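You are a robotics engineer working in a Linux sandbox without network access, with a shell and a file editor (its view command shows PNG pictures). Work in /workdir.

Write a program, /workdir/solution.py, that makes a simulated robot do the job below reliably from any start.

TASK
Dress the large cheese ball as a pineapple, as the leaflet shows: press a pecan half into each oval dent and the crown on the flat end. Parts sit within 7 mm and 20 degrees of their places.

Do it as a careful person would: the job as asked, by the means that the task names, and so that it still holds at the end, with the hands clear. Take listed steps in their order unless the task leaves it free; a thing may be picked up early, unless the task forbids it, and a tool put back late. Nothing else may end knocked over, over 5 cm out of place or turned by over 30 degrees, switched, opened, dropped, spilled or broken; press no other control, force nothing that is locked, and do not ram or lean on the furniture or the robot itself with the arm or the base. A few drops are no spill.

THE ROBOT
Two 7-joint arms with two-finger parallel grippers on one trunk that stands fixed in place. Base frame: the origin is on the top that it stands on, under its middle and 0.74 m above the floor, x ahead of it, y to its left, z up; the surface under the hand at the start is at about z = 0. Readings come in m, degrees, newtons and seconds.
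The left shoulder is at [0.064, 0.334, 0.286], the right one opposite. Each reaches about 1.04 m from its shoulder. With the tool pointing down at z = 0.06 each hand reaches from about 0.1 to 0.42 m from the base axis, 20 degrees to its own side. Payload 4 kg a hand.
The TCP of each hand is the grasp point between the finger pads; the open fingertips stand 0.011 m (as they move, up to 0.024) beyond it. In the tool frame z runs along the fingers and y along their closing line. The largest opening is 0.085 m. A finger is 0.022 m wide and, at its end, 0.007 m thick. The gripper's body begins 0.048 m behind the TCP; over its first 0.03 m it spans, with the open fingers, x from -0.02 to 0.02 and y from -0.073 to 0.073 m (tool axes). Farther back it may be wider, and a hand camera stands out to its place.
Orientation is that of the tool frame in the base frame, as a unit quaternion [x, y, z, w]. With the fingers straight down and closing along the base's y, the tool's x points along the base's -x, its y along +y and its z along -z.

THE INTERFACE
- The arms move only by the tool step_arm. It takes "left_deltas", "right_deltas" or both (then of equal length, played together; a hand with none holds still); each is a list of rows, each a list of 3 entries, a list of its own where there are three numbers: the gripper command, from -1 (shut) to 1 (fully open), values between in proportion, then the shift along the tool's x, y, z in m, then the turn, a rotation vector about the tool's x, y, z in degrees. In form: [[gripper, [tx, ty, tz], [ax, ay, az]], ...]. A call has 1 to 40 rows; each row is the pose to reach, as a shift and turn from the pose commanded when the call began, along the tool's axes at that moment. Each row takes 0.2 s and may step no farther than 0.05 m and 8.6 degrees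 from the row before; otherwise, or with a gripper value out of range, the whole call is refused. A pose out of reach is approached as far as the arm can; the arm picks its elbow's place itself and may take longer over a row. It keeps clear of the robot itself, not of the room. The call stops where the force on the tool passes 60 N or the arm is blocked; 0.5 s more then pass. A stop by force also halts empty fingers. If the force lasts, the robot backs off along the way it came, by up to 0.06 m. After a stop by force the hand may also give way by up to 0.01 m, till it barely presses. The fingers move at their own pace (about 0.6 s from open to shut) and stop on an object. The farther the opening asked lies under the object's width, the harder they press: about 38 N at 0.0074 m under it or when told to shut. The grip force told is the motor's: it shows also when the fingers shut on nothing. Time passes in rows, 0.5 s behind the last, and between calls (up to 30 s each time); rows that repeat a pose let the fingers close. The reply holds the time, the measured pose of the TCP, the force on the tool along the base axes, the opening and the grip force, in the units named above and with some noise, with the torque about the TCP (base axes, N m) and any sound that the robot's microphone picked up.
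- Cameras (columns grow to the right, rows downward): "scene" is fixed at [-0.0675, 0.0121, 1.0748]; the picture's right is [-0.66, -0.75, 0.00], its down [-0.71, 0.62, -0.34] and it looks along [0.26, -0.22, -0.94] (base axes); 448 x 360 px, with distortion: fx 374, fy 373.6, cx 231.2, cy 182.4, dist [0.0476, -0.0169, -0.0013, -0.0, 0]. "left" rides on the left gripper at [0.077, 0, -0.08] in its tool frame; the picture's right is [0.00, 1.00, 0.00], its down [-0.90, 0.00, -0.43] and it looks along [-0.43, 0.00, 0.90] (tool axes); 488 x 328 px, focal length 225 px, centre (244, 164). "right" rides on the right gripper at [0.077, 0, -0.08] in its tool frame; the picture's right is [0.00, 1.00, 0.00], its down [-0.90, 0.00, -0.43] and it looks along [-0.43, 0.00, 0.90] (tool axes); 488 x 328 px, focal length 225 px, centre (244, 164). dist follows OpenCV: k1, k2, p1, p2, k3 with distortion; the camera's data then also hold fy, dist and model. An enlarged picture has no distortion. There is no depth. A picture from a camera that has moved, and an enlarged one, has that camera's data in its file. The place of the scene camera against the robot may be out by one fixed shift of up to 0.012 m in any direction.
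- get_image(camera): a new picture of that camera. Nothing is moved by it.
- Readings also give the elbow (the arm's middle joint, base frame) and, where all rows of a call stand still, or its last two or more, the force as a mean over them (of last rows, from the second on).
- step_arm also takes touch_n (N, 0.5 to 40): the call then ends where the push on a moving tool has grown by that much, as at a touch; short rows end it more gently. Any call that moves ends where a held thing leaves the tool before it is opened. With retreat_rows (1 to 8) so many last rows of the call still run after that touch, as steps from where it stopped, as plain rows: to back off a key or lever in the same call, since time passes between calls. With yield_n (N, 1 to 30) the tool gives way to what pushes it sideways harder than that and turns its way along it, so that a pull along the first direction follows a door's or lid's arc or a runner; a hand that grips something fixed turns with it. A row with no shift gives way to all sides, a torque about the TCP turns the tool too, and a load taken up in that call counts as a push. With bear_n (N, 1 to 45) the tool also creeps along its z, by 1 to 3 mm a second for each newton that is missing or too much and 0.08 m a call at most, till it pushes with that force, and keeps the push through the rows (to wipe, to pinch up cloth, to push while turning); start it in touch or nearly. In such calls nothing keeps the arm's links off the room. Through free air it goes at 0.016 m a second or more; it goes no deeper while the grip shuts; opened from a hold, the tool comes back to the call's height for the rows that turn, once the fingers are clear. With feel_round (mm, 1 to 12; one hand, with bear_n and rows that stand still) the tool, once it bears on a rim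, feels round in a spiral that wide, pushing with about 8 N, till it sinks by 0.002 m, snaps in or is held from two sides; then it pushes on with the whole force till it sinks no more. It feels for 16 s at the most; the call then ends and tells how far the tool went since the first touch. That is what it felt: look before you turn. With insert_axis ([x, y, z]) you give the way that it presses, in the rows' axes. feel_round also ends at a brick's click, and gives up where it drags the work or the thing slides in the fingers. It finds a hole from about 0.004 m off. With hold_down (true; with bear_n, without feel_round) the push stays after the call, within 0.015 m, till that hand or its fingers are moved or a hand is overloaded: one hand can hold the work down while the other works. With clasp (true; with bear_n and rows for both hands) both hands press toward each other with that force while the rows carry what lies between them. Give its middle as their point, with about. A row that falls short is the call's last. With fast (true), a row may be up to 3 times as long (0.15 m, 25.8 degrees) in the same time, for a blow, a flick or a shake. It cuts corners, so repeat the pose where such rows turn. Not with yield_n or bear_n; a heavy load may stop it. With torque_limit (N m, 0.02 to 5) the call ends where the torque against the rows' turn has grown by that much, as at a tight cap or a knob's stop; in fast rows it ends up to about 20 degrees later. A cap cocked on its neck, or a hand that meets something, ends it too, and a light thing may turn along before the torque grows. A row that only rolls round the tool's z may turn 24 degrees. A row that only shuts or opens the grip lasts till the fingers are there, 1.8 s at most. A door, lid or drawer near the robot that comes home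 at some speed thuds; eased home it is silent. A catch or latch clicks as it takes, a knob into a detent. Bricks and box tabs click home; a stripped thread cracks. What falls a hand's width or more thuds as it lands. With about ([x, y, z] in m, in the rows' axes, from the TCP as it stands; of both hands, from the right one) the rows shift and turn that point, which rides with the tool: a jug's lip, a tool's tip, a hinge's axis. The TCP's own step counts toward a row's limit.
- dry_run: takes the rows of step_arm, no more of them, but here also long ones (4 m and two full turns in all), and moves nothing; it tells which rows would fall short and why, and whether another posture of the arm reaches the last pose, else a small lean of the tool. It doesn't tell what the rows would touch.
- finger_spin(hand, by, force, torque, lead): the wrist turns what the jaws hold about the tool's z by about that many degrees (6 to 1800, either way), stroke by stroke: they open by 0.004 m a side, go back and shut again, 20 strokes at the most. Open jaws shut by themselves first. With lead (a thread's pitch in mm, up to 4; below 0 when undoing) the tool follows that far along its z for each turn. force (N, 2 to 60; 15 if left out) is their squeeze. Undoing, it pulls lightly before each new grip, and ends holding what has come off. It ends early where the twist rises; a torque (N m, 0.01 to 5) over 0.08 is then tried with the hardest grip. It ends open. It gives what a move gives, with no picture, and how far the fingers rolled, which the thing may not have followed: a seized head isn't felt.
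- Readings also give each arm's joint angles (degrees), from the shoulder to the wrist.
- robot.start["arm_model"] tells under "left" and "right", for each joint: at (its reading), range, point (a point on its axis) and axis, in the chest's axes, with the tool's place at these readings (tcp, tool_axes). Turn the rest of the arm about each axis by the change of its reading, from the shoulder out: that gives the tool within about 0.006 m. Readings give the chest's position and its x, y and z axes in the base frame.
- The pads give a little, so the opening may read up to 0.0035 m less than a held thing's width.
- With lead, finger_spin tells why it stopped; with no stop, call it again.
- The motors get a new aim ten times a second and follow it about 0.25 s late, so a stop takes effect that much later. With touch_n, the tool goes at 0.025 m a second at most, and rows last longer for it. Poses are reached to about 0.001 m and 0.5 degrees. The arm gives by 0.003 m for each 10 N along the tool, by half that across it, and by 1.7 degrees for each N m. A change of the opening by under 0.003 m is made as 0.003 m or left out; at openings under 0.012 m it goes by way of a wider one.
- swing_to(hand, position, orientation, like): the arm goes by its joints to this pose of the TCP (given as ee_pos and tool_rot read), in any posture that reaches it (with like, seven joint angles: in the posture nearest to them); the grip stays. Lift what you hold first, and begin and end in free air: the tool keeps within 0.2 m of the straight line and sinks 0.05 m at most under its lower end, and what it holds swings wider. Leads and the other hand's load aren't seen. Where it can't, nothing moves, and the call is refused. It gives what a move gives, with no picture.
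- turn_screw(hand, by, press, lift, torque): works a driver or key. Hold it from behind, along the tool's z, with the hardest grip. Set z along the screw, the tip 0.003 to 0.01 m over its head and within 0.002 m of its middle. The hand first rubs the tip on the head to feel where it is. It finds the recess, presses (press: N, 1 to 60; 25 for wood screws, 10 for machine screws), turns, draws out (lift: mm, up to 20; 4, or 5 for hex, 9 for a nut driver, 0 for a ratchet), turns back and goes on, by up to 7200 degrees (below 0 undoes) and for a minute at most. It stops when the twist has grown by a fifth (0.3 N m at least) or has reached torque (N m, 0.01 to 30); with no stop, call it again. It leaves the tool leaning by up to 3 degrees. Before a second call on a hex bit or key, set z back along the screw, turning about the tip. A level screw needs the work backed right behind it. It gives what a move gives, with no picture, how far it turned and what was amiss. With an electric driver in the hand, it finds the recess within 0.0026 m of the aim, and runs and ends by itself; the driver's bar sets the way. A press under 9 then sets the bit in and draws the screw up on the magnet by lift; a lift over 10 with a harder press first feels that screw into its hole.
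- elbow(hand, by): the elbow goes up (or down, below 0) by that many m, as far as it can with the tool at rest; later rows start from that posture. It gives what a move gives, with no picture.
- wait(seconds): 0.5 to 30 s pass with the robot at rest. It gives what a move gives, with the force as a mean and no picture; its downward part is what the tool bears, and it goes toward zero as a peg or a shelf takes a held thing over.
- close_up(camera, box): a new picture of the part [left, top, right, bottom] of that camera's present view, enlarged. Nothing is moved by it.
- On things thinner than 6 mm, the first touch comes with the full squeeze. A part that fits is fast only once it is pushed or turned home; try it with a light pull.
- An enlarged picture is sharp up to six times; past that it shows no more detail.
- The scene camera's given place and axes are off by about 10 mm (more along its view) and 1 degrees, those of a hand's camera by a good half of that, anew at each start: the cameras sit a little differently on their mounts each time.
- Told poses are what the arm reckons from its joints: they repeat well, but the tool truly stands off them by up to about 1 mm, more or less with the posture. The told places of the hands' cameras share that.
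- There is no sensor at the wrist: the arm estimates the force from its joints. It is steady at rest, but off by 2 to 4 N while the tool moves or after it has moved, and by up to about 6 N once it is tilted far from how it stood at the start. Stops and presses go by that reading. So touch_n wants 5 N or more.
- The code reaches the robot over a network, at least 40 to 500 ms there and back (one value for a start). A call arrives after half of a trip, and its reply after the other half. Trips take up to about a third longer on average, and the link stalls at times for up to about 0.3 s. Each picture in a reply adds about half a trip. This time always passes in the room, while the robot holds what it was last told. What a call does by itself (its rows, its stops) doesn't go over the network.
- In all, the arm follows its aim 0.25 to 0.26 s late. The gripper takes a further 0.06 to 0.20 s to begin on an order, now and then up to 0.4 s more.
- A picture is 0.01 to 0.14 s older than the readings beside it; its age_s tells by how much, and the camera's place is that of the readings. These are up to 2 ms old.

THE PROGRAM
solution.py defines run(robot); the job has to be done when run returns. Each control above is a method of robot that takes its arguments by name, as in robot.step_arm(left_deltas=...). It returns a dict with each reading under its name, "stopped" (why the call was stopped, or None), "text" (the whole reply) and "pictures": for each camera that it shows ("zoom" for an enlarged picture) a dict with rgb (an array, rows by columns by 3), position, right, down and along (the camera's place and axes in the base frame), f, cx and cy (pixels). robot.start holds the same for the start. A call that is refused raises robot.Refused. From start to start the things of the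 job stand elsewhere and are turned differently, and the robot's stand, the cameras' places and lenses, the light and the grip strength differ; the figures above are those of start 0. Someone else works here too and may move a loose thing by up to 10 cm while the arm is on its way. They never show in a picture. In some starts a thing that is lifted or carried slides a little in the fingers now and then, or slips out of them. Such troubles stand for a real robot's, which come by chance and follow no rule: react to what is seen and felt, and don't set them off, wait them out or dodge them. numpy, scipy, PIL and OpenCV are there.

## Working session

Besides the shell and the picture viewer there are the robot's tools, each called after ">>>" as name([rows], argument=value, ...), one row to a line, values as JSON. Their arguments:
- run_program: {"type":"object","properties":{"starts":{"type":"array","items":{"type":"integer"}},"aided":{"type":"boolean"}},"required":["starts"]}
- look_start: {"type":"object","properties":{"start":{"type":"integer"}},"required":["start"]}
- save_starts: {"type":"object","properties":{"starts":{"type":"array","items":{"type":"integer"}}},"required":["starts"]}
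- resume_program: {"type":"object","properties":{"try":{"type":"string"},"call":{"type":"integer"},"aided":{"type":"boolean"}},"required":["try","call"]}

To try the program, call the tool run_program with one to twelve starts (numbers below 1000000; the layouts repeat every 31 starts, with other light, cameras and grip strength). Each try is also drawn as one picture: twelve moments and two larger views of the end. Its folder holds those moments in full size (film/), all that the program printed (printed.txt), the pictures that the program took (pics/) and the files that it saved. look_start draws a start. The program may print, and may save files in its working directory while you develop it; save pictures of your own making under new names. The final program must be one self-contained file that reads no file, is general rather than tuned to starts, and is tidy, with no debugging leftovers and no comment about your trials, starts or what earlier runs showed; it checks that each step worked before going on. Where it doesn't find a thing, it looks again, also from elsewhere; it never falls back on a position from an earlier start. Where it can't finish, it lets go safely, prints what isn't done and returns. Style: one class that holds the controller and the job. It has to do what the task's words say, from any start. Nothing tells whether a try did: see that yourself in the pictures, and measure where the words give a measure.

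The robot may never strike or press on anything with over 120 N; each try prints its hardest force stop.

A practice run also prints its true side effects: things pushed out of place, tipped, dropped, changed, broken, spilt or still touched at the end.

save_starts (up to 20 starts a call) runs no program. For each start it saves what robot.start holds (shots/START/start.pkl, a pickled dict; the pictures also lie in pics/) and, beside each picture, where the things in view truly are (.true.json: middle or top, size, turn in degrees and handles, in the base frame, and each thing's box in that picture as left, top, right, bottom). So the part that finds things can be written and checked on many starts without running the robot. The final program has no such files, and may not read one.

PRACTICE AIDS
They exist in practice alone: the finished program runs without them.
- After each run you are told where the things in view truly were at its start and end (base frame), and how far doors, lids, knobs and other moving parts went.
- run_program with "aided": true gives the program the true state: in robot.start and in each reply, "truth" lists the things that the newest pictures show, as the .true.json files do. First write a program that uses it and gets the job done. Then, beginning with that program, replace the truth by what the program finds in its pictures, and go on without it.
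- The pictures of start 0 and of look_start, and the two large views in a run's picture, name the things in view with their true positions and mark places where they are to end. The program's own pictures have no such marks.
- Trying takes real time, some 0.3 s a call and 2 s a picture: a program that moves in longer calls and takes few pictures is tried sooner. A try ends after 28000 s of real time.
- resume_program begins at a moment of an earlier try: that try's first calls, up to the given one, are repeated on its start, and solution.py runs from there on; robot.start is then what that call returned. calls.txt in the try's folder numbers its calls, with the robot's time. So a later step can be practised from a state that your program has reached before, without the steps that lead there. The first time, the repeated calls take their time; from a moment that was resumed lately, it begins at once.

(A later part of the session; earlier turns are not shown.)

```bash
cd /workdir && cat src/25_scene.py src/28_table.py
```

```text
    # ------------------------------------------------------------------ the leaflet and the platter

    @staticmethod
    def oval(radii, count, power=2.0):
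        """Points round an oval in the xy plane."""
        turn = np.linspace(0, 2 * np.pi, count, endpoint=False)
        circle = np.c_[np.cos(turn), np.sin(turn)]
        return np.c_[np.sign(circle) * np.abs(circle) ** (2 / power) * radii, np.zeros(count)]

    def leaflet_pattern(self):
        """Points in the leaflet's frame, each with what it should show."""
        sheet = np.array([[0, 1, 0], [np.sin(LEAFLET_LEAN), 0, np.cos(LEAFLET_LEAN)], [0, 0, 0]])
        pattern = []
        for across, up, *radii, slant in LEAFLET_DRAWINGS:
            for share, shift, count, kind in ((0.3, 0.17, 4, CHEESE), (0.88, 0, 10, BLUE), (1.18, 0, 10, WHITE)):
                ring = self.oval(share * np.array(radii), count) + [shift * radii[0], 0, 0]
                pattern += [(point, kind) for point in (ring @ self.turn("z", slant).T + [across, up, 0]) @ sheet]
        for across in np.linspace(-1, 1, 9) * (LEAFLET_WIDTH / 2 - 0.005):
            pattern += [(np.array([across, up, 0]) @ sheet, WHITE) for up in (0.005, 0.115)]
            pattern += [(np.array([-0.008, across, 0]), WOOD)]
        pattern += [(np.array([0, side * (LEAFLET_WIDTH / 2 + 0.008), 0]), WOOD) for side in (1, -1)]
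        return pattern

    def platter_outline(self, margin, count):
        return self.oval(PLATTER_RADII + margin, count, 2.4) + [0.002, 0, 0.013]

    def platter_pattern(self):
        """Points in the platter's frame, each with what it should show."""
        pattern = [(point, WOOD if margin > 0 else BLUE) for margin in (-0.008, -0.003, 0.003, 0.009)
                   for point in self.platter_outline(margin, 26)]
        pattern += [(np.array([x, y, 0.008]), BLUE) for x in (0.09, 0.12) for y in (-0.04, 0, 0.04)]
        for index, dent in enumerate(DENTS):
            height, kind = (0.005, NUT) if index in self.filled else (0, CHEESE)
            points = [[-0.009, 0, height], [0.009, 0, height]] @ self.turn("yx", dent[3:]).T
            pattern += [(point + np.array(dent[:3]) / 1000, kind) for point in points]
        return pattern

    def search(self, score, around, spread, count):
        """The row of numbers within spread of around that scores best, by a narrowing random search."""
        rows = around + spread * self.random.uniform(-1, 1, (count, len(spread)))
        jitter = np.multiply(spread, 2 / count ** (1 / len(spread)))
        for keep in np.geomspace(count / 120 + 20, 15, 9).astype(int):
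            scores = np.concatenate([score(part) for part in np.array_split(rows, len(rows) // 3000 + 1)])
            best, jitter = rows[np.argsort(-scores)[:keep]], 0.68 * jitter
            rows = np.r_[best, np.repeat(best, 12, 0) + jitter * self.random.normal(size=(12 * keep, len(spread)))]
        return best[0]

    @staticmethod
    def set_out(points, places):
        """The points, once for each place: a row of x, y, z and degrees about the vertical."""
        turns = Rotation.from_rotvec(np.radians(places[:, 3:]) * UP).as_matrix()
        return points @ turns.transpose(0, 2, 1) + places[:, None, :3]

    def match(self, views, pattern, around, spread, count):
        """The pose on the table, within spread of (x, y, degrees), at which the pattern fits the views best.

        Also gives the share of the pattern's points in view that fit. White tells little: so are wall and robot.
        """
        points, wanted = np.array([p for p, _ in pattern]), np.array([kind for _, kind in pattern])
        worth = np.where(np.eye(8), [0, 0, 0.7, 0.3, 1.5, 1.5, 1.5, 1], [0, 0, -0.7, -0.15, -0.5, -0.5, -0.3, -0.3])

        def seen(places):
            world = self.set_out(points, np.insert(places, 2, 0, 1))
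            return np.array([self.sample(view, view["kinds"], world) for view in views])

        best = self.search(lambda places: worth[wanted, seen(places)].sum((0, 2)), around, spread, count)
        kinds = seen(best[None])
        share = (kinds == wanted).sum() / max((kinds > ELSE).sum(), len(points) / 2)
        return (best * [1, 1, 0], self.turn("z", best[2])), share

    def place_of(self, pose):
        return np.array([pose[0][0], pose[0][1], self.heading(pose[1][:, 0])])

    def find_leaflet(self, views):
        """The leaflet and the wall behind it are all that can be in the arms' way high up."""
        for _ in range(4):
            self.leaflet, share = self.match(views, self.leaflet_pattern(), [0.45, 0, 0], [0.45, 0.65, 110], 100000)
            if share > 0.6:
                return
            views = [self.photo(camera) for camera in self.mount_error]
        print("The leaflet is not seen clearly.")

    def find_platter(self, views):
        self.platter = self.match(views, self.platter_pattern(), [0.35, 0, 0], [0.35, 0.55, 180], 80000)[0]

    def platter_stands(self, view):
        """Whether a whole view shows the platter's outline where it is thought to be."""
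        inner, outer, foot = (self.sample(view, view["kinds"], (self.platter_outline(margin, 90) * [1, 1, height])
                                          @ self.platter[1].T + self.platter[0])
                              for margin, height in ((-0.006, 1), (0.006, 1), (0.006, 0)))
        amiss = (inner == WOOD) | (outer == BLUE) & (foot == BLUE)
        return amiss.sum() < 5 and ((inner == BLUE) & ((outer == WOOD) | (foot == WOOD))).sum() > 8

    def match_platter(self, view, reach):
        """Move the platter to where this view shows it, up to reach away; tells whether it was seen."""
        if self.calibrated and self.platter_stands(view):
            return True
        pose, share = self.match([view], self.platter_pattern(), self.place_of(self.platter),
                                 [reach, reach, min(180, 700 * reach)], int(2e5 * reach))
        if share > 0.55:
            self.platter = pose
        return share > 0.55

    def trace_rims(self, view):
        """Find the thin dark rims of the empty dents, and the outlines of seated pecans, in an enlarged view.

        Gives points on the rims in the platter's frame, their pixels and the rims' normals in the picture.
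        """
        eye, rims = self.eye(view)[0], []
        for index, dent in enumerate(DENTS):
            middle, axes = self.on_ball(dent)
            if self.unit(eye - middle) @ axes[:, 2] > 0.5:
                rim = self.oval(PECAN[0], 24) + 0.0045 * UP if index in self.filled else self.oval(DENT_RADII, 24)
                rims.append(rim @ self.turn("yx", dent[3:]).T + np.array(dent[:3]) / 1000)
        if not rims:
            return np.empty((0, 3)), np.empty((0, 2)), np.empty((0, 2))
        rims = np.array(rims)
        per_mm = self.scale(view, self.on_ball(BALL_TOP)[0])
        shade = view["light"] + view["blue"]
        dark = cv2.GaussianBlur(shade, (0, 0), 1.5 * per_mm) - cv2.GaussianBlur(shade, (0, 0), 0.3 * per_mm)
        size = 2 * int(1.5 * per_mm) + 1
        dark[cv2.erode((view["kinds"] == CHEESE).astype(np.uint8), np.ones((size, size))) == 0] = 0
        if self.filled:
            nuts = cv2.GaussianBlur(self.nut_mask(view, per_mm).astype(np.float32), (0, 0), 0.6 * per_mm)
            dark += 0.24 * nuts * (1 - nuts)
        wide = cv2.GaussianBlur(np.clip(dark, 0, 0.06), (0, 0), 0.8 * per_mm)
        few = rims[:, ::2].reshape(-1, 3)
        place = self.search(lambda places: self.sample(view, wide, self.set_out(few, places)).sum(1),
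                            np.insert(self.place_of(self.platter), 2, 0),
                            [0.009, 0.009, 0.001 if self.calibrated else 0.012, 5], 4000)
        pixels = self.project(view, self.set_out(rims.reshape(-1, 3), place[None])[0]).reshape(len(rims), -1, 2)
        normals = self.unit(np.roll(pixels, -1, 1) - np.roll(pixels, 1, 1))[..., ::-1] * [1, -1]
        steps = np.linspace(-1.6, 1.6, 41) * per_mm
        across = pixels[..., None, :] + normals[..., None, :] * steps[:, None]
        depth = map_coordinates(dark, [across[..., 1], across[..., 0]], order=1)
        found = (depth.max(-1) > 0.015) & (np.abs(depth.argmax(-1) - 20) < 19)
        found &= (found.mean(1) > 0.45)[:, None]
        return rims[found], (pixels + normals * steps[depth.argmax(-1)][..., None])[found], normals[found]

    def fit_rims(self, traced, hands=()):
        """Fit the platter's pose, and the mounts of these hands' cameras, to pairs of a view and its traced rims.

        Gives the median misfit in pixels.
        """
        first = np.r_[self.place_of(self.platter), np.ravel([self.mount_error[hand] for hand in hands])]
        leeway = np.r_[0.01, 0.01, 1.0, np.tile([0.01] * 3 + [0.012] * 3, len(hands))]

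        def misfit(x):
            errors = dict(zip(hands, x[3:].reshape(-1, 6)))
            place = np.insert(x[:3], 2, 0)[None]
            return np.concatenate([((self.project(view, self.set_out(points, place)[0], errors.get(view["camera"]))
                                     - pixels) * normals).sum(1) for view, (points, pixels, normals) in traced])

        x = least_squares(lambda x: np.r_[misfit(x), (x - first) / leeway], first, loss="soft_l1", x_scale=leeway).x
        self.platter = np.r_[x[:2], 0], self.turn("z", x[2])
        self.mount_error.update(zip(hands, x[3:].reshape(-1, 6)))
        return np.median(np.abs(misfit(x)))

    def study_ball(self, hand, count):
        """Enlarged views of the ball from well different sides, each with its traced rims; and the whole views."""
        traced, whole, earlier, turned = [], [], [], 0 if self.calibrated else 70
        for _ in range(count + 3):
            if len(traced) == count or not self.look_at(self.on_ball(BALL_TOP)[0], 0.2, [hand], earlier, 35, turned):
                break
            earlier.append(self.aim[hand][1])
            whole.append(self.photo(hand))
            if self.match_platter(whole[-1], 0.02 if traced else 0.12):
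                self.take_note(whole[-1])
                view = self.photo(hand, self.on_ball(BALL_TOP)[0], 0.075)
                rims = self.trace_rims(view)
                if len(rims[0]) >= 12:
                    traced.append((view, rims))
        return traced, whole

    def calibrate(self):
        """The dents show at once where the platter stands and how each hand's camera sits on its mount."""
        traced, whole = (right + left for right, left in zip(self.study_ball("right", 4), self.study_ball("left", 4)))
        hands = [hand for hand in HANDS if sum(view["camera"] == hand for view, _ in traced) >= 2]
        if not hands:
            self.find_platter([self.photo(camera) for camera in self.mount_error])
            raise Setback("the ball's dents are not seen")
        traced = [pair for pair in traced if pair[0]["camera"] in hands]
        self.fit_rims(traced, hands)
        self.hands, self.calibrated = hands, True
        self.fit_rims([(view, self.trace_rims(view)) for view, _ in traced], hands)
        leaflet, share = self.match(whole, self.leaflet_pattern(), self.place_of(self.leaflet), [0.03, 0.03, 4], 4000)
        if share > 0.7:
            self.leaflet = leaflet

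    def locate_platter(self):
        """Measure the platter's pose anew, but keep the old one where the two agree."""
        before, traced = self.platter, []
        for hand in sorted(self.hands, key=lambda hand: hand != self.active):
            if len(traced) < 2 and (hand == self.active or not self.held):
                traced += self.study_ball(hand, 3)[0]
        if len(traced) < 2 or self.fit_rims(traced) > 2.5:
            return
        ends = np.array([[-0.11, 0, 0], [0.06, 0, 0]])
        shift = ends @ (self.platter[1] - before[1]).T + self.platter[0] - before[0]
        if np.linalg.norm(shift, axis=1).max() < 0.0025:
            self.platter = before

    # ------------------------------------------------------------------ keeping track of the table

    def on_table(self, points, margin=0.0):
        plan = ((points - self.leaflet[0]) @ self.leaflet[1])[..., :2]
        return ((plan > TABLE[0] + margin) & (plan < TABLE[1] - margin)).all(-1)

    def spot(self, view, kind, height, least, most):
        """Where the patches of this kind and size (in square mm) lie, about this high over the table or the ball."""
        eye, axes = self.eye(view)
        _, _, stats, middles = cv2.connectedComponentsWithStats((view["kinds"] == kind).astype(np.uint8))
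        found = []
        for pixels, middle in zip(stats[1:, cv2.CC_STAT_AREA], middles[1:]):
            if pixels < 12:
                continue
            line = np.linspace(eye, self.on_level(view, middle, height), 200)
            point = line[np.argmax(np.r_[self.to_ball(line[:-1], 0.004) < 0, True])]
            depth = (point - eye) @ axes[:, 2]
            area = 1e6 * pixels * depth ** 3 / np.linalg.norm(point - eye) / view["focal"].prod()
            if (least < area < most and self.on_table(point, -0.08)
                    and self.to_leaflet(line).min() > 0 and self.to_leaflet(point) > height / 3):
                found.append(point)
        return found

    def crown_shows(self, view):
        """The share of green where the middle of the crown's tuft should show."""
        core = self.crown[0] + self.oval(0.012, 12) @ view["axes"].T
        return (self.sample(view, view["kinds"], core) == GREEN).mean()

    def note_crown(self, view):
        for point in self.spot(view, GREEN, 0.045, 900, 6000):
            if self.crown is None or self.to_crown(point) > 0:
                self.crown = np.r_[point[:2], 0.06], np.eye(3)

    def take_note(self, view):
        """Bring the map, the loose pecans and the crown up to date from a whole view by an empty hand."""
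        if self.held:
            return
        if self.crown and not self.crown_shows(view) and self.in_sight(view, self.crown[0][None])[0]:
            self.crown = None
        self.note_crown(view)
        eye = self.eye(view)[0]
        seen = self.on_table(GRID, -0.08) & (self.sample(view, view["kinds"], GRID) > ELSE)
        seen[seen] = self.in_sight(view, GRID[seen])
        self.ground[seen] = self.sample(view, view["kinds"], GRID[seen])
        self.bare = CELL * distance_transform_edt(self.ground == WOOD)
        seated = [self.pecan_place(index)[0] for index in self.filled]
        found = [point for point in self.spot(view, NUT, 0.008, 130, 1500)
                 if np.linalg.norm(point - eye) < 0.6 and (point[2] > 0.034 or self.to_ball(point) > 0.007)
                 and all(np.linalg.norm(np.cross(self.unit(point - eye), pecan - eye)) > 0.012 for pecan in seated)]
        self.pecans = found + [old for old in self.pecans if not self.in_sight(view, old[None])[0]
                               and all(np.linalg.norm(old - new) > 0.025 for new in found)]

    def forget_pecan(self, place):
        self.pecans = [pecan for pecan in self.pecans if np.linalg.norm(pecan - place) > 0.014]

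    def map_ground(self, point, radius, kind):
        self.ground[np.linalg.norm((GRID - point)[..., :2], axis=-1) < radius] = kind
        self.bare = CELL * distance_transform_edt(self.ground == WOOD)

    def look_further(self, distance=0.36):
        """Look at the most likely part of the table that is not yet seen; tells whether there was one."""
        unseen = (self.ground == UNSEEN) & self.on_table(GRID, -0.02) & (self.to_ball(GRID + 0.012 * UP) > 0.01)
        unseen &= np.min([self.to_fixtures(GRID), *(self.to_column(hand, GRID) for hand in HANDS)], 0) > 0.01
        unseen &= np.linalg.norm(GRID - self.platter[0], axis=-1) < 0.75
        if not unseen.any() or not self.has_time():
            return False
        middle = self.platter[0] if self.dropped is None else self.dropped
        likely = unseen * np.exp(-np.linalg.norm(GRID - middle, axis=-1) / 0.2)
        point = GRID[np.unravel_index((gaussian_filter(likely, 6) * unseen).argmax(), unseen.shape)]
        hand = self.look_at(point, distance, self.hands)
        if hand:
            self.take_note(self.photo(hand))
        self.ground[(self.ground == UNSEEN) & (np.linalg.norm(GRID - point, axis=-1) < 0.07)] = ELSE
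        return True

    def tries_at(self, point):
        return sum(np.linalg.norm(point - place) < 0.018 for place in self.tried)

    def bare_spots(self, room):
        """Places well inside the table with this much bare wood all round, the nearest to the platter first."""
        spots = GRID[::4, ::4][self.bare[::4, ::4] >= room]
        open_room = np.min([self.to_fixtures(spots), *(self.to_column(hand, spots) for hand in HANDS)], 0)
        spots = spots[self.on_table(spots, 0.14) & (open_room > room + 0.03)]
        return sorted(spots, key=lambda spot: np.linalg.norm(spot - self.platter[0]) + 0.2 * self.tries_at(spot))
```

```bash
cd /workdir && cat src/30_pecans.py src/40_handling.py
```

```text
    # ------------------------------------------------------------------ measuring pecans and the crown

    def scale(self, view, point):
        """Pixels for each mm at this point."""
        return view["focal"][0] / max((point - self.eye(view)[0]) @ view["axes"][:, 2], 0.05) / 1000

    @staticmethod
    def smoothed(mask, gaps, spikes):
        """The mask with gaps and spikes of up to these radii (in pixels) taken off."""
        for operation, radius in ((cv2.MORPH_CLOSE, gaps), (cv2.MORPH_OPEN, spikes)):
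            disc = cv2.getStructuringElement(cv2.MORPH_ELLIPSE, (2 * int(radius) + 1,) * 2)
            mask = cv2.morphologyEx(mask.astype(np.uint8), operation, disc)
        return mask

    @staticmethod
    def outlines(mask):
        return [outline[:, 0] for outline in cv2.findContours(mask, cv2.RETR_EXTERNAL, cv2.CHAIN_APPROX_NONE)[0]]

    def nut_mask(self, view, per_mm):
        """The nut-coloured patches, those of touching pecans cut apart at their waist."""
        mask = self.smoothed(view["kinds"] == NUT, 0.8 * per_mm, 0.8 * per_mm)
        for outline in self.outlines(mask):
            hull = cv2.convexHull(outline)
            if cv2.contourArea(hull) > 600 * per_mm ** 2:
                depth = np.array([cv2.pointPolygonTest(hull, point, True) for point in outline.astype(float)])
                first = depth.argmax()
                steps = np.abs(np.arange(len(outline)) - first)
                far = np.minimum(steps, len(outline) - steps) > 40 * per_mm
                if far.any() and depth[first] > 2 * per_mm:
                    second = np.where(far, np.linalg.norm(outline - outline[first], axis=1), np.inf).argmin()
                    cv2.line(mask, outline[first].tolist(), outline[second].tolist(), 0, 2)
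        return mask

    def sight(self, view, solid, near, within):
        """What an enlarged view tells of the pecan or the crown nearest to a point, or None.

        Gives the eye, the ray to its middle, the planes through the eye that touch its outline, how grooved it is,
        and how far to which side of its middle a yellowish stem shows.
        """
        per_mm, size = self.scale(view, near), np.array(view["kinds"].shape[::-1])
        if solid is PECAN:
            mask, least, most = self.nut_mask(view, per_mm), 130, 750
        else:
            mask, least, most = self.smoothed(view["kinds"] == GREEN, per_mm, 5 * per_mm), 900, 4500
        outlines = [outline for outline in self.outlines(mask) if least < cv2.contourArea(outline) / per_mm ** 2 < most
                    and outline.min() > 0 and (outline < size - 1).all()]
        offsets = [np.linalg.norm(outline.mean(0) - self.project(view, near)) / per_mm / 1000 for outline in outlines]
        if not outlines or min(offsets) > within:
            return None
        hull = cv2.convexHull(outlines[np.argmin(offsets)])[:, 0]
        outward = self.oval(1, 36)[:, :2]
        along = outward[:, ::-1] * [-1, 1]
        touch = outward * ((hull @ outward.T).max(0) + 0.3)[:, None] + along * (along @ hull.mean(0))[:, None]
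        planes = self.unit(np.cross(self.rays(view, touch + 20 * along), self.rays(view, touch - 20 * along)))
        inner = cv2.fillConvexPoly(np.zeros(size[::-1], np.uint8), hull, 1)
        inner = cv2.erode(inner, np.ones((int(5 * per_mm),) * 2))
        light = view["light"]
        ridges = cv2.GaussianBlur(light, (0, 0), 0.5 * per_mm) - cv2.GaussianBlur(light, (0, 0), 1.2 * per_mm)
        middle = np.argwhere(inner)[:, ::-1].mean(0)
        yellow = np.argwhere((inner > 0) & (view["red"] > -0.32) & (view["blue"] < -0.2) & (light > 3.4))[:, ::-1]
        stem = view["axes"][:, :2] @ (yellow - middle).sum(0) / max(len(yellow), 150 * per_mm ** 2) / per_mm / 1000
        return {"eye": self.eye(view)[0], "ray": self.rays(view, middle), "planes": planes,
                "grooves": ridges[inner > 0].std(), "stem": stem}

    def fit_solid(self, solid, sightings, first, floor=None, flat=False):
        """The pose near the first at which the solid touches the planes of all sightings, and the misfit in mm.

        With a floor (a pose) the solid rests on its xy plane, and with flat it does so without leaning.
        """
        planes = np.array([sighting["planes"] for sighting in sightings])
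        eyes = np.array([[sighting["eye"]] for sighting in sightings])

        def moved(x):
            return first[0] + x[:3] / 1000, first[1] @ Rotation.from_rotvec(x[3:] / 10).as_matrix()

        def misfit(x):
            position, axes = moved(x)
            gaps = ((position - eyes) * planes).sum(-1) + self.reach(solid, planes @ axes)
            gaps = (gaps - 0.8 * gaps.mean(1, keepdims=True)).ravel()  # an outline may be a little wide or narrow
            if floor is not None:
                normal = floor[1][:, 2]
                sunk = (position - floor[0]) @ normal - self.reach(solid, -normal @ axes)
                gaps = np.r_[gaps, [sunk] * 20, np.repeat(0.03 * flat * (normal @ axes)[:2], 20)]
            return np.r_[1000 * gaps, 0.02 * x]

        result = least_squares(misfit, np.zeros(6), loss="soft_l1", f_scale=0.5 if solid is PECAN else 2, max_nfev=30)
        return moved(result.x), np.sqrt(np.mean(result.fun[:planes[..., 0].size] ** 2))

    def crossing(self, sightings):
        """The point nearest to all rays."""
        across = [np.eye(3) - np.outer(sighting["ray"], sighting["ray"]) for sighting in sightings]
        return np.linalg.solve(sum(across), sum(part @ sighting["eye"] for part, sighting in zip(across, sightings)))

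    def lies_on_ball(self, point):
        return point[2] > 0.03 and self.to_ball(point) < 0.012

    def floors_under(self, point):
        """The poses of what a thing at this point may rest on: a dent, or else table, board or platter."""
        if self.lies_on_ball(point):
            return [dent for dent in map(self.on_ball, DENTS) if np.linalg.norm(dent[0] - point) < 0.013]
        around = self.ground[np.linalg.norm((GRID - point)[..., :2], axis=-1) < 0.035]
        on_wood = (around == WOOD).sum() > 3 * np.isin(around, (WHITE, BLUE)).sum() + 5
        return [(level * UP, np.eye(3)) for level in ((0,) if on_wood else (0, BOARD_HEIGHT))]

    def fit_thing(self, solid, sightings):
        """The pose of a pecan or the crown from two or more sightings, whether it rests flat, and the misfit."""
        if solid is PECAN:
            firsts = [(self.crossing(sightings), leaning @ self.turn("z", yaw) @ side) for side in (np.eye(3), FLIP)
                      for yaw in (0, 60, 120) for leaning in self.leanings(0) + self.leanings(45, 4)]
        else:
            firsts = [(self.crossing(sightings) + 0.015 * leaning[:, 2], leaning)
                      for leaning in self.leanings(0) + self.leanings(78)]

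        def fit(first, floor=None, flat=False):
            pose, misfit = self.fit_solid(solid, sightings, first, floor, flat)
            facing = np.array([-sighting["ray"] @ pose[1][:, 2] for sighting in sightings])
            grooved = np.array([sighting["grooves"] > 0.045 for sighting in sightings])
            if solid is PECAN:
                wrong_side = np.where(grooved, facing < 0, facing > 0.5).sum()
            else:
                wrong_side = sum(sighting["stem"] @ pose[1][:, 2] > 0.005 for sighting in sightings)
            flat = flat and abs(pose[1][:, 2] @ floor[1][:, 2]) > 0.98
            odd = 0 if flat else 0.35 if floor else 0.55
            sunk = max(0, self.reach(solid, -UP @ pose[1]) - pose[0][2]) * (solid is PECAN)
            return {"solid": solid, "pose": pose, "flat": flat, "misfit": misfit, "sightings": sightings,
                    "doubt": misfit / self.good_fit(solid) + 0.6 * wrong_side + odd + 200 * sunk}

        fits = [min(map(fit, firsts), key=lambda thing: thing["doubt"])]
        place, axes = fits[0]["pose"]
        for floor in self.floors_under(place):
            level = floor[1] @ self.turn("z", self.heading(axes[:, 0] @ floor[1]))
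            fits.append(fit((place, level), floor, True))
            if solid is PECAN:
                fits += [fit((place, level @ FLIP), floor, True), fit((place, axes), floor)]
        return min(fits, key=lambda thing: thing["doubt"])

    @staticmethod
    def good_fit(solid):
        """The misfit in mm that is usual for a true pose."""
        return 0.5 if solid is PECAN else 2.5

    def inspect(self, solid, near):
        """Look at the pecan or the crown near this point from several sides; gives its fit with the views."""
        distance, radius, lean = (0.19, 0.036, 40) if solid is PECAN else (0.24, 0.075, 56)
        sightings, views, earlier, thing = [], [], [], None
        for _ in range(5):
            hand = self.look_at(near, distance, self.hands, earlier, lean=lean)
            if not hand:
                break
            earlier.append(self.aim[hand][1])
            if not sightings:
                views.append(self.photo(hand))
                self.take_note(views[-1])
                places = self.pecans if solid is PECAN else (self.crown or ())[:1]
                nearest = min(places, key=lambda place: np.linalg.norm(place - near), default=UP)
                if np.linalg.norm(nearest - near) > 0.04:
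                    raise Setback("it is not where it was seen")
                near = nearest
            views.append(self.photo(hand, near, radius))
            sighting = self.sight(views[-1], solid, near, (0.4 if sightings else 0.6) * radius)
            if not sighting:
                continue
            sightings.append(sighting)
            near = sighting["eye"] + sighting["ray"] * (near[2] - sighting["eye"][2]) / sighting["ray"][2]
            if len(sightings) > 1:
                thing = self.fit_thing(solid, sightings)
                near = thing["pose"][0]
                if thing["doubt"] < 0.9 and thing["flat"] or len(sightings) == 3:
                    break
        if thing is None or thing["misfit"] > 2.4 * self.good_fit(solid):
            raise Setback("its shape is not seen clearly")
        return dict(thing, views=views)

    # ------------------------------------------------------------------ taking and putting down

    def pecan_grip(self, yaw, pitch=0, slide=0.0, gap=0.006, side=np.eye(3), lift=0.0):
        """A grip on a pecan: the fingers turned by yaw from across it, leaning by pitch, slid sideways and lifted.

        Gives the tool's pose in the pecan's frame, and over the spot on which the pecan is put down again.
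        """
        width = 2 * self.reach(PECAN, self.turn("z", yaw)[:, 1])
        axes, lower = self.turn("y", pitch) @ DOWN, np.copysign(1, pitch)
        corner = [lower * np.interp(abs(pitch), (0, 15, 30, 45, 65), (11, 4.5, 1.5, 0, -2)) / 1000 + slide, 0,
                  (0.0016 if pitch else TIP_LIFT) + lift - 0.0045]
        tcp = corner + lower * 0.011 * axes[:, 0] - self.tip_reach(width) * axes[:, 2]
        pose = self.placed((np.zeros(3), self.turn("z", yaw)), (tcp, axes))
        cost = (np.interp(abs((yaw + 90) % 180 - 90), (0, 20, 40, 90), (0, 1, 3, 1.5)) + abs(pitch) / 15
                + 200 * abs(slide) + 300 * (0.006 - gap) + 400 * abs(lift))
        return {"pose": self.placed((np.zeros(3), side), pose), "rest": (pose[0] + 0.0055 * UP, pose[1]),
                "width": width, "gap": gap, "cost": cost}

    def plain_grips(self, leaning, gaps=(0.006,)):
        """The grips in which a pecan can be pressed into a dent, with the fingers turned about their ends by leaning."""
        ends, grips = (TIP_LIFT - 0.0045) * UP, []
        raised = ends + np.abs(leaning[2, :2]) @ [0.0055, 0.0045] * UP
        for yaw, gap in product((0, 180), gaps):
            grip = self.pecan_grip(0, gap=gap)
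            tcp, axes = self.placed((raised, self.turn("z", yaw) @ leaning), (grip["pose"][0] - ends, grip["pose"][1]))
            grips.append(dict(grip, pose=(tcp, axes), rest=(tcp + 0.0055 * UP, axes), leaning=leaning))
        return grips

    def shifting_grips(self, side):
        """The grips by which a pecan can be brought to a better place."""
        leans = [(0, slide) for slide in (0, 0.0045, -0.0045, 0.009, -0.009)]
        leans += [(pitch, 0) for pitch in (15, -15, 30, -30, 45, -45)]
        return [self.pecan_grip(yaw + half_turn, pitch, slide, gap, side, lift)
                for yaw in (0, 20, -20, 40, -40, 90) for half_turn in (0, 180) for pitch, slide in leans
                for gap in (0.006, 0.003) for lift in ((0, 0.0025) if side is FLIP else (0,))]

    def flipping_grips(self):
        """Taken from low on one side and let go from low on the other, a pecan tips over onto its base."""
        rest = np.array([-0.02, 0, 0.027]), self.turn("y", -50) @ DOWN
        return [dict(self.pecan_grip(yaw, 65, side=FLIP), rest=rest) for yaw in (0, 180)]

    def edge_grips(self, pose):
        """A pecan that stands on its edge is taken by its ends and let go leaning, so that it falls onto its base."""
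        way, grips = np.sign(pose[1][2, 1]), []
        for yaw, slide, gap, lift in product((90, 270), (0, 0.007, -0.007), (0.006, 0.003), (-0.004, 0)):
            grip = self.pecan_grip(yaw, 0, slide, gap, self.turn("x", -90 * way), lift)
            leaning = (0.014 + abs(slide)) * UP, self.turn("x", 35 * way)
            grips.append(dict(grip, rest=self.placed(leaning, grip["pose"])))
        return grips

    @staticmethod
    def crown_grip(slant, axes):
        """The tool's pose in the crown's frame: the palm on top of the tuft, or the fingertips just past its middle."""
        top = np.hypot(TUFT_RADIUS * np.sin(np.radians(slant)), TUFT_TOP * np.cos(np.radians(slant)))
        return (PALM - top if slant in PALM_SLANTS else -0.007) * axes[:, 2], axes

    def crown_grips(self, pose):
        """Grips on the crown's tuft, the fingers slanted to its axis and closing about level.

        Where the slant allows it, the crown is put down standing.
        """
        grips = []
        for slant, cost in {**PALM_SLANTS, **PLAIN_SLANTS}.items():
            resting = (0.059 * UP, np.eye(3)) if slant <= 60 else ((TUFT_RADIUS + 0.003) * UP, pose[1])
            for side in range(0, 360, 30 if pose[1][2, 2] > 0.9 else 10):
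                for roll in (0, 180):
                    axes = self.turn("zyz", [roll, slant, side]) @ DOWN
                    closing, pointing = (pose[1] @ axes)[2, 1:]
                    if abs(closing) < 0.1 and pointing < -0.45:
                        grip = self.crown_grip(slant, axes)
                        grips.append({"pose": grip, "rest": self.placed(resting, grip), "width": 2 * TUFT_RADIUS,
                                      "gap": 0.012, "cost": cost, "slant": slant, "roll": roll})
        return grips

    def finger_room(self, tool, width, gap):
        """Points all through the room that the ends of the fingers need to close on a thing of this width."""
        half = width / 2 + gap
        local = np.stack(np.meshgrid(np.linspace(-0.011, 0.011, 5), np.outer([1, -1], [half, half + 0.007]),
                                     self.tip_reach(width) - np.array([0, 0.005, 0.012, 0.025])), -1)
        return (tool[0] + local.reshape(-1, 1, 3) @ tool[1].T + self.oval(min(0.4 * gap, 0.003), 6)).reshape(-1, 3)

    def over_platter(self, points):
        """Whether all points are clear of the table and of the platter with its raised rim."""
        return (points[:, 2] > np.interp(self.to_platter_rim(points), *PLATTER_PROFILE) + 0.0008).all()

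    def fingers_fit(self, tool, grip, thing):
        """Whether the views show that all the room which the fingers need round the thing is empty."""
        place, points = thing["pose"][0], self.finger_room(tool, grip["width"], grip["gap"])
        margin = -0.004 if self.lies_on_ball(place) else 0.003
        closed = self.finger_room(tool, grip["width"], 0)
        if not self.over_platter(np.r_[points, closed]) or self.to_ball(points).min() < margin:
            return False
        if thing["solid"] is CROWN:
            return True
        empty = points[:, 2] > place[2] + 0.018
        for view in thing["views"]:
            kinds = self.sample(view, view["kinds"], points)
            empty |= (kinds == WOOD) | (points[:, 2] > BOARD_HEIGHT + 0.0008) & ~np.isin(kinds, (UNSEEN, NUT))
        return empty.all() and self.to_crown(points).min() > -0.002

    def way_to(self, tool, solid=PECAN):
        """From hovering over a grip down into it."""
        size = 1 if solid is PECAN else 1.4
        return [(self.backed(tool, 0.035 * size)[0] + 0.03 * size * UP, tool[1]), self.backed(tool, 0.02 * size), tool]

    def taking_plan(self, thing, grips):
        """The best plan to take the thing by one of the grips; a grip may name its hand and what it costs later on."""
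        plans = []
        for grip in sorted(grips, key=lambda grip: grip["cost"]):
            if plans and grip["cost"] > plans[0]["grip"]["cost"] + 1.1:
                break
            tool = self.placed(thing["pose"], grip["pose"])
            if "views" in thing and not self.fingers_fit(tool, grip, thing):
                continue
            for hand in [grip["hand"]] if "hand" in grip else self.hands:
                plan = self.plan(hand, self.way_to(tool, thing["solid"]), grip["width"] + 2 * grip["gap"])
                if plan:
                    cost = plan["cost"] + 2 * grip["cost"] + grip.get("later", 0) + 1.5 * (hand != self.active)
                    plans.append(dict(plan, grip=grip, cost=cost))
        return self.cheapest(plans)

    def confirm(self, hand, thing):
        """Make sure from hovering that the thing still lies there; gives its pose, measured more closely."""
        place, axes = thing["pose"]
        if thing["solid"] is PECAN:
            sighting = self.sight(self.photo(hand, place, 0.028), PECAN, place, 0.014)
            if sighting and np.linalg.norm(np.cross(sighting["ray"], place - sighting["eye"])) < 0.003:
                closer, turned = self.fit_thing(PECAN, thing["sightings"] + [sighting])["pose"]
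                turned = turned @ self.turn("z", 180 * (turned[:, 0] @ axes[:, 0] < 0))
                return (closer, turned) if self.twist(turned, axes) < 12 else (place, axes)
        view = self.photo(hand)
        if thing["solid"] is CROWN and self.crown_shows(view) > 0.7:
            return place, axes
        self.take_note(view)
        raise Setback("it is not under the hand")

    def take(self, plan, thing, for_ball=False):
        """Hover, make sure that the thing still lies there, close the fingers on it and lift it."""
        hand, grip, solid = plan["hand"], plan["grip"], thing["solid"]
        self.set_opening(hand, grip["width"] + 2 * grip["gap"] - SPLAY)
        self.go(plan)
        pose = self.confirm(hand, thing)
        hover, above, tool = self.way_to(self.placed(pose, grip["pose"]), solid)
        self.glide(hand, above)
        by_palm = grip.get("slant") in PALM_SLANTS
        if not self.feel_to(hand, self.backed(tool, 0.009 * by_palm)):
            raise Setback("the fingers met something")
        if by_palm:
            self.press(hand, tool, pose[1][:, 2], CROWN_STEPS, 6)
        self.set_opening(hand, grip["width"] - 0.009)
        if not self.is_holding(hand) and solid is PECAN:
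            self.set_opening(hand, 0.009)
        if not self.is_holding(hand):
            raise Setback("the fingers closed on nothing")
        self.held = {"hand": hand, "grip": grip, "solid": solid, "tries": 3 * for_ball}
        if solid is PECAN:
            self.forget_pecan(pose[0])
        else:
            self.crown = None
        self.glide(hand, above, hover, within=0.006)

    def holds(self, solid):
        """Whether the hand holds such a thing, ready for the ball; any other is put down."""
        if self.held and (self.held["solid"] is not solid or not self.held["tries"]):
            self.put_down()
        if self.held:
            self.held["tries"] -= 1
        return bool(self.held)

    def putting_plan(self, room, usable):
        """A plan to put the held thing down where there is this much room and the spot is usable, or None."""
        hand, grip = self.held["hand"], self.held["grip"]
        for place in self.bare_spots(room)[:60]:
            plans = []
            for spot in [(place, self.turn("z", yaw)) for yaw in range(0, 360, 45)]:
                poses = self.way_to(self.placed(spot, grip["rest"]), self.held["solid"])
                plan = self.plan(hand, poses, grip["width"] + 0.012)
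                if plan:
                    plans.append(dict(plan, spot=spot))
            for plan in sorted(plans, key=lambda plan: plan["cost"]):
                if usable(plan["spot"]):
                    return plan
        return None

    def put_down(self, usable=lambda spot: True):
        """Lay the held thing on a bare spot, one that is usable if there is any."""
        hand, grip, solid = self.held["hand"], self.held["grip"], self.held["solid"]
        plan = (self.putting_plan(0.065, usable) or self.putting_plan(0.04, usable)
                or self.putting_plan(0.03, lambda spot: True))
        if not plan:
            raise Setback("there is no bare spot within reach")
        (hover, above, tool), place = plan["poses"], plan["spot"][0]
        self.tried.append(place)
        self.go(plan)
        self.glide(hand, above)
        self.feel_to(hand, tool)
        self.tried.pop()
        self.held = None
        self.map_ground(place, 0.015, ELSE)
        if solid is PECAN:
            self.pecans.append(place + 0.006 * UP)
        else:
            self.crown = place + 0.06 * UP, np.eye(3)
        self.set_opening(hand, grip["width"] + (0.006 if solid is PECAN else 0.02))
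        self.withdraw(hand, above, hover)
```

```bash
cd /workdir && cat src/50_job.py src/90_run.py
```

```text
    # ------------------------------------------------------------------ the pecans

    def seating_plan(self, hand, index):
        """A plan to hold a pecan into a dent; the fingers lean off its normal only where the arm needs that."""
        place, axes = self.pecan_place(index)
        if index in STEEP:  # a little downhill, so that the upper finger keeps off the next row
            place = place - np.copysign(0.0015, axes[2, 1]) * axes[:, 1]
        plans = []
        for lean in (0,) if self.held else (0, 4, 8, 12, 16):
            for leaning in [self.held["grip"]["leaning"]] if self.held else self.leanings(lean):
                for grip in self.plain_grips(leaning):
                    tool = self.placed((place, axes), grip["pose"])
                    plan = self.plan(hand, [self.backed(tool, 0.045), tool], 0.022)
                    if plan:
                        plans.append(dict(plan, lean=lean, leaning=leaning, cost=plan["cost"] + 0.25 * lean))
            if any(plan["gap"] > 0.015 or plan["lean"] < lean for plan in plans):
                break
        return self.cheapest(plans)

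    def seating_plans(self, index):
        """The plans of the hands that are about equally fit for this dent."""
        plans = [plan for plan in (self.seating_plan(hand, index) for hand in self.hands) if plan]
        if not plans:
            raise Setback("the dent is out of reach")
        awkward = [plan["lean"] + 400 * max(0, 0.015 - plan["gap"]) for plan in plans]
        return [plan for plan, score in zip(plans, awkward) if score < min(awkward) + 3]

    def seating_grips(self, plans, gaps=(0.006,)):
        return [dict(grip, hand=plan["hand"]) for plan in plans for grip in self.plain_grips(plan["leaning"], gaps)]

    def choose_pecan(self, index, hands):
        """The loose pecan to try next. Those near the platter, which both hands reach, are kept for last."""
        def order(pecan):
            if self.lies_on_ball(pecan):
                off = [np.linalg.norm(pecan - self.pecan_place(dent)[0]) for dent in range(len(DENTS))]
                waiting = min(off) < 0.008 and np.argmin(off) != index
                return self.tries_at(pecan) + (2 if waiting else -2)
            reaching = [hand for hand in hands if np.linalg.norm(pecan - self.chain[hand]["point"][1]) < 0.7]
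            return (self.tries_at(pecan) + 0.7 * (not reaching) + 0.15 * (self.active not in reaching)
                    - 0.5 * np.linalg.norm(pecan - self.platter[0]))

        def fewest_tries():
            return min(map(self.tries_at, self.pecans), default=4)

        patience = 2 if len(self.pecans) + len(self.filled) >= len(DENTS) else 0
        while fewest_tries() > patience and self.look_further():
            pass
        if fewest_tries() in (4, 9):
            self.ground[:] = UNSEEN
            while fewest_tries() > 2 and self.look_further(0.28):
                pass
        if not self.pecans:
            raise Setback("no loose pecan is seen")
        return min(self.pecans, key=order)

    def shift_pecan(self, pecan, plans):
        """Turn a pecan over, or lay it flat where it can be taken for one of these seating plans."""
        pose = pecan["pose"]
        upside_down = pose[1][2, 2] < 0
        if abs(pose[1][2, 1]) > 0.85:
            plan = self.taking_plan(pecan, self.edge_grips(pose))
        else:
            plan = upside_down and pecan["flat"] and self.taking_plan(pecan, self.flipping_grips())
        side = FLIP if upside_down and not plan else np.eye(3)
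        plan = plan or self.taking_plan(pecan, self.shifting_grips(side))
        if not plan:
            if self.to_crown(pose[0] + 0.05 * UP) < 0.1 and not self.crowned:
                return self.shift_crown(self.measure_crown(), self.crowning_ways())
            raise Setback("no grip fits the pecan")
        self.take(plan, pecan)
        grips = self.flipping_grips() if side is FLIP else self.seating_grips(plans)
        self.put_down(lambda spot: self.taking_plan({"solid": PECAN, "pose": self.placed(spot, (0.0045 * UP, side))},
                                                    grips))

    def pecan_place(self, index):
        return self.backed(self.on_ball(DENTS[index]), -0.0045)

    def is_seated(self, pose, index):
        """Whether a pecan at this pose lies well within what is allowed."""
        place, axes = self.pecan_place(index)
        turned = min(self.twist(pose[1], axes @ self.turn("z", yaw)) for yaw in (0, 180))
        return np.linalg.norm(pose[0] - place) < 0.0052 and turned < 13

    def press_home(self, plan, index, pecan):
        """From hovering, press on the pecan in a dent with the shut fingertips, and check that it stays.

        One that stays in a steep dent sticks already.
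        """
        hand, (hover, (_, axes)) = plan["hand"], plan["poses"]
        if index not in STEEP:
            normal = self.on_ball(DENTS[index])[1][:, 2]
            top = pecan[0] + 0.0045 * normal - self.tip_reach(0) * axes[:, 2], axes
            self.set_opening(hand, 0)
            felt = self.press(hand, top, normal, np.arange(0.005, -0.0061, -0.001), 5, 0.0035)
            self.withdraw(hand, hover)
            self.set_opening(hand, 0.03)
            if not felt or not self.pecan_in(hand, index):
                raise Setback("the pecan did not stay in its dent")
        self.filled.add(index)
        self.forget_pecan(pecan[0])

    def pecan_in(self, hand, index):
        """The pose of the pecan that the hand's camera sees well seated in a dent, dome up, or None."""
        dent, place = self.on_ball(DENTS[index]), self.pecan_place(index)
        sighting = self.sight(self.photo(hand, place[0], 0.028), PECAN, place[0], 0.012)
        if not sighting or sighting["grooves"] < 0.04:
            return None
        pose, misfit = self.fit_solid(PECAN, [sighting], place, dent, True)
        return pose if misfit < 0.9 and self.is_seated(pose, index) else None

    def hover_at_ball(self, planner):
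        """Go to the first pose of a plan; if the platter has moved, measure it and plan anew. Gives the plan."""
        for again in (False, True):
            plan = planner()
            if not plan:
                raise Setback("that place on the ball is out of reach")
            self.go(plan)
            if again or self.platter_stands(self.photo(plan["hand"])):
                return plan
            self.locate_platter()

    def pecan_between_fingers(self, hand, index):
        """Where the pecan at a dent shows, in the dent's frame."""
        place, axes = self.pecan_place(index)
        sighting = self.sight(self.photo(hand, place, 0.028), PECAN, place, 0.012)
        if not sighting:
            raise Setback("no pecan shows between the fingers")
        eye, ray = (sighting["eye"] - place) @ axes, sighting["ray"] @ axes
        return eye - ray * eye[2] / ray[2]

    def lay_in(self, hand, index, tool, force):
        """Press the held pecan into its dent and open the fingers a little; tells whether it stays there.

        If it does not stick it slides onto the lower finger; then it is gripped again.
        """
        axes, held = self.on_ball(DENTS[index])[1], self.held
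        self.press(hand, tool, axes[:, 2], PECAN_STEPS, force, 0.0008 + 0.0003 * force)
        touching, before = self.pose(hand)[0], self.pecan_between_fingers(hand, index)
        self.held = None
        self.glide(hand, opening=self.state[hand + "_grip_width"] + 0.004, rest=8, within=0.012)
        along, across, _ = self.pecan_between_fingers(hand, index) - before
        if abs(across) < 0.0009 and abs(along) < 0.002:
            return True
        self.glide(hand, (touching + along * axes[:, 0] - 0.0003 * axes[:, 2], tool[1]), rest=2, within=0.012)
        self.set_opening(hand, 0.009)
        self.held = held
        self.glide(hand, (tool[0] + PECAN_STEPS[0] * axes[:, 2], tool[1]), step=0.003, rest=0, within=0.012)
        return False

    def seat_pecan(self, index):
        """Lay the held pecan into its dent, let go and press it home."""
        hand = self.held["hand"]
        plan = self.hover_at_ball(lambda: self.seating_plan(hand, index))
        hover, tool = plan["poses"]
        if not any(self.lay_in(hand, index, tool, force) for force in (2.5, 2.5, 2, 3.5) * 2):
            raise Setback("the pecan does not stick")
        self.glide(hand, self.backed(self.aim[hand], 0.009), step=0.003, rest=0, within=0.012)
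        self.withdraw(hand, hover)
        pecan = self.pecan_in(hand, index)
        if not pecan:
            raise Setback("the pecan does not lie well in its dent")
        self.press_home(plan, index, pecan)

    def fill_dent(self, index):
        """One try to fill a dent; it may end with a pecan only brought into a better place."""
        if self.holds(PECAN):
            return self.seat_pecan(index)
        plans = self.seating_plans(index)
        self.tried.append(self.choose_pecan(index, [plan["hand"] for plan in plans]))
        pecan = self.inspect(PECAN, self.tried[-1])
        place = self.tried[-1] = pecan["pose"][0]
        if any(self.is_seated(pecan["pose"], other) for other in self.filled):
            return self.forget_pecan(place)
        if self.is_seated(pecan["pose"], index):
            plan = self.cheapest(plans)
            self.go(plan)
            return self.press_home(plan, index, pecan["pose"])
        ready = pecan["flat"] and pecan["pose"][1][2, 2] > 0
        plan = ready and self.taking_plan(pecan, self.seating_grips(plans, (0.006, 0.0035, 0.002)))
        if plan:
            self.take(plan, pecan, for_ball=True)
            self.seat_pecan(index)
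        elif not ready or self.tries_at(place) > 1 or all(map(self.tries_at, self.pecans)):
            self.shift_pecan(pecan, plans)

    def firm_up(self, index):
        """Press a seated pecan once more, since the fingers may have loosened it while laying its neighbours."""
        self.holds(None)
        hand = min(self.seating_plans(index), key=lambda plan: plan["cost"] + 3 * (plan["hand"] != self.active))["hand"]
        self.set_opening(hand, 0.03)
        plan = self.hover_at_ball(lambda: self.seating_plan(hand, index))
        pecan = self.pecan_in(hand, index)
        self.filled.discard(index)
        if not pecan:
            raise Setback("a pecan has left its place")
        self.press_home(plan, index, pecan)

    # ------------------------------------------------------------------ the crown

    def crowning_plan(self, hand, slant, roll):
        """A plan to hold the crown onto the flat end in this grip, and to draw the open fingers back."""
        seat, plans = self.on_ball(SEAT), []
        normal = seat[1][:, 2]
        for side in (180, 165, 195, 150, 210, 130, 230):
            grip = self.crown_grip(slant, self.turn("zyz", [roll, slant, side]) @ DOWN)
            tool = _, axes = self.placed(self.backed(seat, -0.059), grip)
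            before = tool[0] + 0.015 * normal, axes
            poses = [(before[0] + 0.02 * normal + 0.03 * UP, axes), before, tool, before, self.backed(before, 0.065)]
            plan = self.over_platter(self.finger_room(tool, 2 * TUFT_RADIUS, 0.008)) and self.plan(hand, poses, 0.07)
            if plan:
                plans.append(dict(plan, cost=plan["cost"] + abs(side - 180) / 50))
        return self.cheapest(plans)

    def crowning_ways(self, any_grip=False):
        """What crowning costs for each hand, slant and roll; plain grips count only where the palm cannot push."""
        ways = {}
        for slants in (PALM_SLANTS, PLAIN_SLANTS):
            if any_grip or not ways:
                for way in product(self.hands, slants, (0, 180)):
                    plan = self.crowning_plan(*way)
                    if plan:
                        ways[way] = 0.5 * plan["cost"]
        return ways

    def crown_taking_plan(self, crown, ways):
        return self.taking_plan(crown, [dict(grip, hand=hand, later=ways[hand, slant, roll])
                                        for grip in self.crown_grips(crown["pose"]) for hand, slant, roll in ways
                                        if (slant, roll) == (grip["slant"], grip["roll"])])

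    def shift_crown(self, crown, ways):
        """Bring the crown to a free spot from which it can be taken to the ball in one of these ways."""
        plan = self.taking_plan(crown, self.crown_grips(crown["pose"]))
        if not plan:
            raise Setback("no grip fits the crown")
        self.take(plan, crown)
        resting = (0.06 * UP, np.eye(3)) if plan["grip"]["slant"] <= 60 else (TUFT_RADIUS * UP, crown["pose"][1])
        self.put_down(lambda spot: all(np.linalg.norm(spot[0] - pecan) > 0.12 for pecan in self.pecans)
                      and self.crown_taking_plan({"solid": CROWN, "pose": self.placed(spot, resting)}, ways))

    def measure_crown(self):
        """Inspect the crown, after a search if its place is not known."""
        for distance in (0.42, 0.34):
            if self.crown is None:
                self.note_crown(self.photo("scene"))
            while self.crown is None and self.look_further(distance):
                pass
            if self.crown:
                crown = self.inspect(CROWN, self.crown[0])
                self.crown = crown["pose"]
                return crown
            self.ground[:] = UNSEEN
        raise Setback("the crown is not seen")

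    def crown_error(self):
        """How far the crown is from the middle of the flat end; infinite unless it stands on that."""
        seat = self.on_ball(SEAT)
        offset = (self.backed(self.crown, 0.03)[0] - seat[0]) @ seat[1]
        on_seat = abs(offset[2] - 0.029) < 0.008 and self.angle(self.crown[1][:, 2], seat[1][:, 2]) < 9
        return np.linalg.norm(offset[:2]) if on_seat else np.inf

    def press_crown(self):
        """Press the held crown onto the flat end, and keep pushing while the fingers open."""
        hand, grip = self.held["hand"], self.held["grip"]
        _, before, tool, _, clear = self.hover_at_ball(
            lambda: self.crowning_plan(hand, grip["slant"], grip["roll"]))["poses"]
        seat = self.on_ball(SEAT)
        normal = seat[1][:, 2]
        self.glide(hand, before)
        by_palm = grip["slant"] in PALM_SLANTS
        if not self.press(hand, tool, normal, CROWN_STEPS, 6 if by_palm else 3.5):
            raise Setback("the crown did not meet the flat end")
        self.held, self.crown = None, (seat[0] + 0.059 * normal, seat[1])
        further = self.aim[hand][0] - (0.001 if by_palm else 0.002) * normal, tool[1]
        self.glide(hand, further, opening=0.07, step=0.001, rest=3, within=0.012)
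        self.glide(hand, before, step=0.003, within=0.012)
        self.withdraw(hand, clear)

    def put_on_crown(self, tries):
        """One try to put the crown on; it counts once the crown is seen to stay there."""
        if self.holds(CROWN):
            return self.press_crown()
        crown, allowed = self.measure_crown(), min(0.004 + 0.0003 * tries, 0.006)
        if allowed < self.crown_error() < 0.015:
            self.locate_platter()
            self.crown = crown["pose"]
        if self.crown_error() <= allowed:
            self.crowned = True
            return
        ways = self.crowning_ways(any_grip=tries > 7)
        plan = self.crown_taking_plan(crown, ways)
        if plan:
            self.take(plan, crown, for_ball=True)
            self.press_crown()
        else:
            self.shift_crown(crown, ways)

    # ------------------------------------------------------------------ the job

    def has_time(self):
        return self.state["t"] < self.deadline

    def get_bearings(self):
        views = [self.as_view(camera, picture) for camera, picture in self.robot.start["pictures"].items()]
        self.find_leaflet(views)
        self.find_platter(views)
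        for view in views:
            if view["camera"] in HANDS:
                self.take_note(view)
            self.note_crown(view)
        while self.crown is None and self.look_further(0.42):
            pass

    def recover(self):
        """After a setback: get clear of the work and, if the hand was at the platter, look that over."""
        hand = self.active
        pose = self.aim[hand] = self.pose(hand)
        if self.to_low_things(self.backed(pose, -0.02)[0]) < 0.025:
            if not self.held and self.is_holding(hand):
                self.set_opening(hand, min(self.state[hand + "_grip_width"] + 0.007, FULL_OPENING))
            self.withdraw(hand, *self.way_to(pose)[1::-1])
        if self.calibrated and self.to_platter_rim(pose[0]) < 0.04 and self.has_time():
            self.locate_platter()

    def attempt(self, step, *arguments):
        """Run a step; after a setback, make ready for the next one."""
        for action in (lambda: step(*arguments), self.recover, self.recover, self.recover):
            try:
                return action()
            except (Setback, ValueError, self.robot.Refused) as setback:
                print(f"Setback: {setback}.")

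    def fill_dents(self):
        for index in range(len(DENTS)):
            for _ in range(15):
                if index not in self.filled and self.has_time():
                    self.attempt(self.fill_dent, index)

    def finish(self):
        """Empty the hand, take it away and tell what is not done."""
        for _ in range(3):
            self.attempt(self.holds, None)
        self.attempt(self.park, self.active)
        empty = [index + 1 for index in range(len(DENTS)) if index not in self.filled]
        if empty:
            print(f"Not done: no pecan sits in dents {empty}.")
        if not self.crowned:
            print("Not done: the crown does not sit on the flat end.")

    def dress(self):
        self.get_bearings()
        for _ in range(3):
            if not self.calibrated:
                self.attempt(self.calibrate)
        self.fill_dents()
        for index in sorted(self.filled):
            self.attempt(self.firm_up, index)
        self.fill_dents()
        self.deadline = self.state["t"] + TIME_FOR_CROWN
        for tries in range(20):
            if not self.crowned and self.has_time():
                self.attempt(self.put_on_crown, tries)
        self.finish()


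def run(robot):
    PineappleDresser(robot).dress()
```

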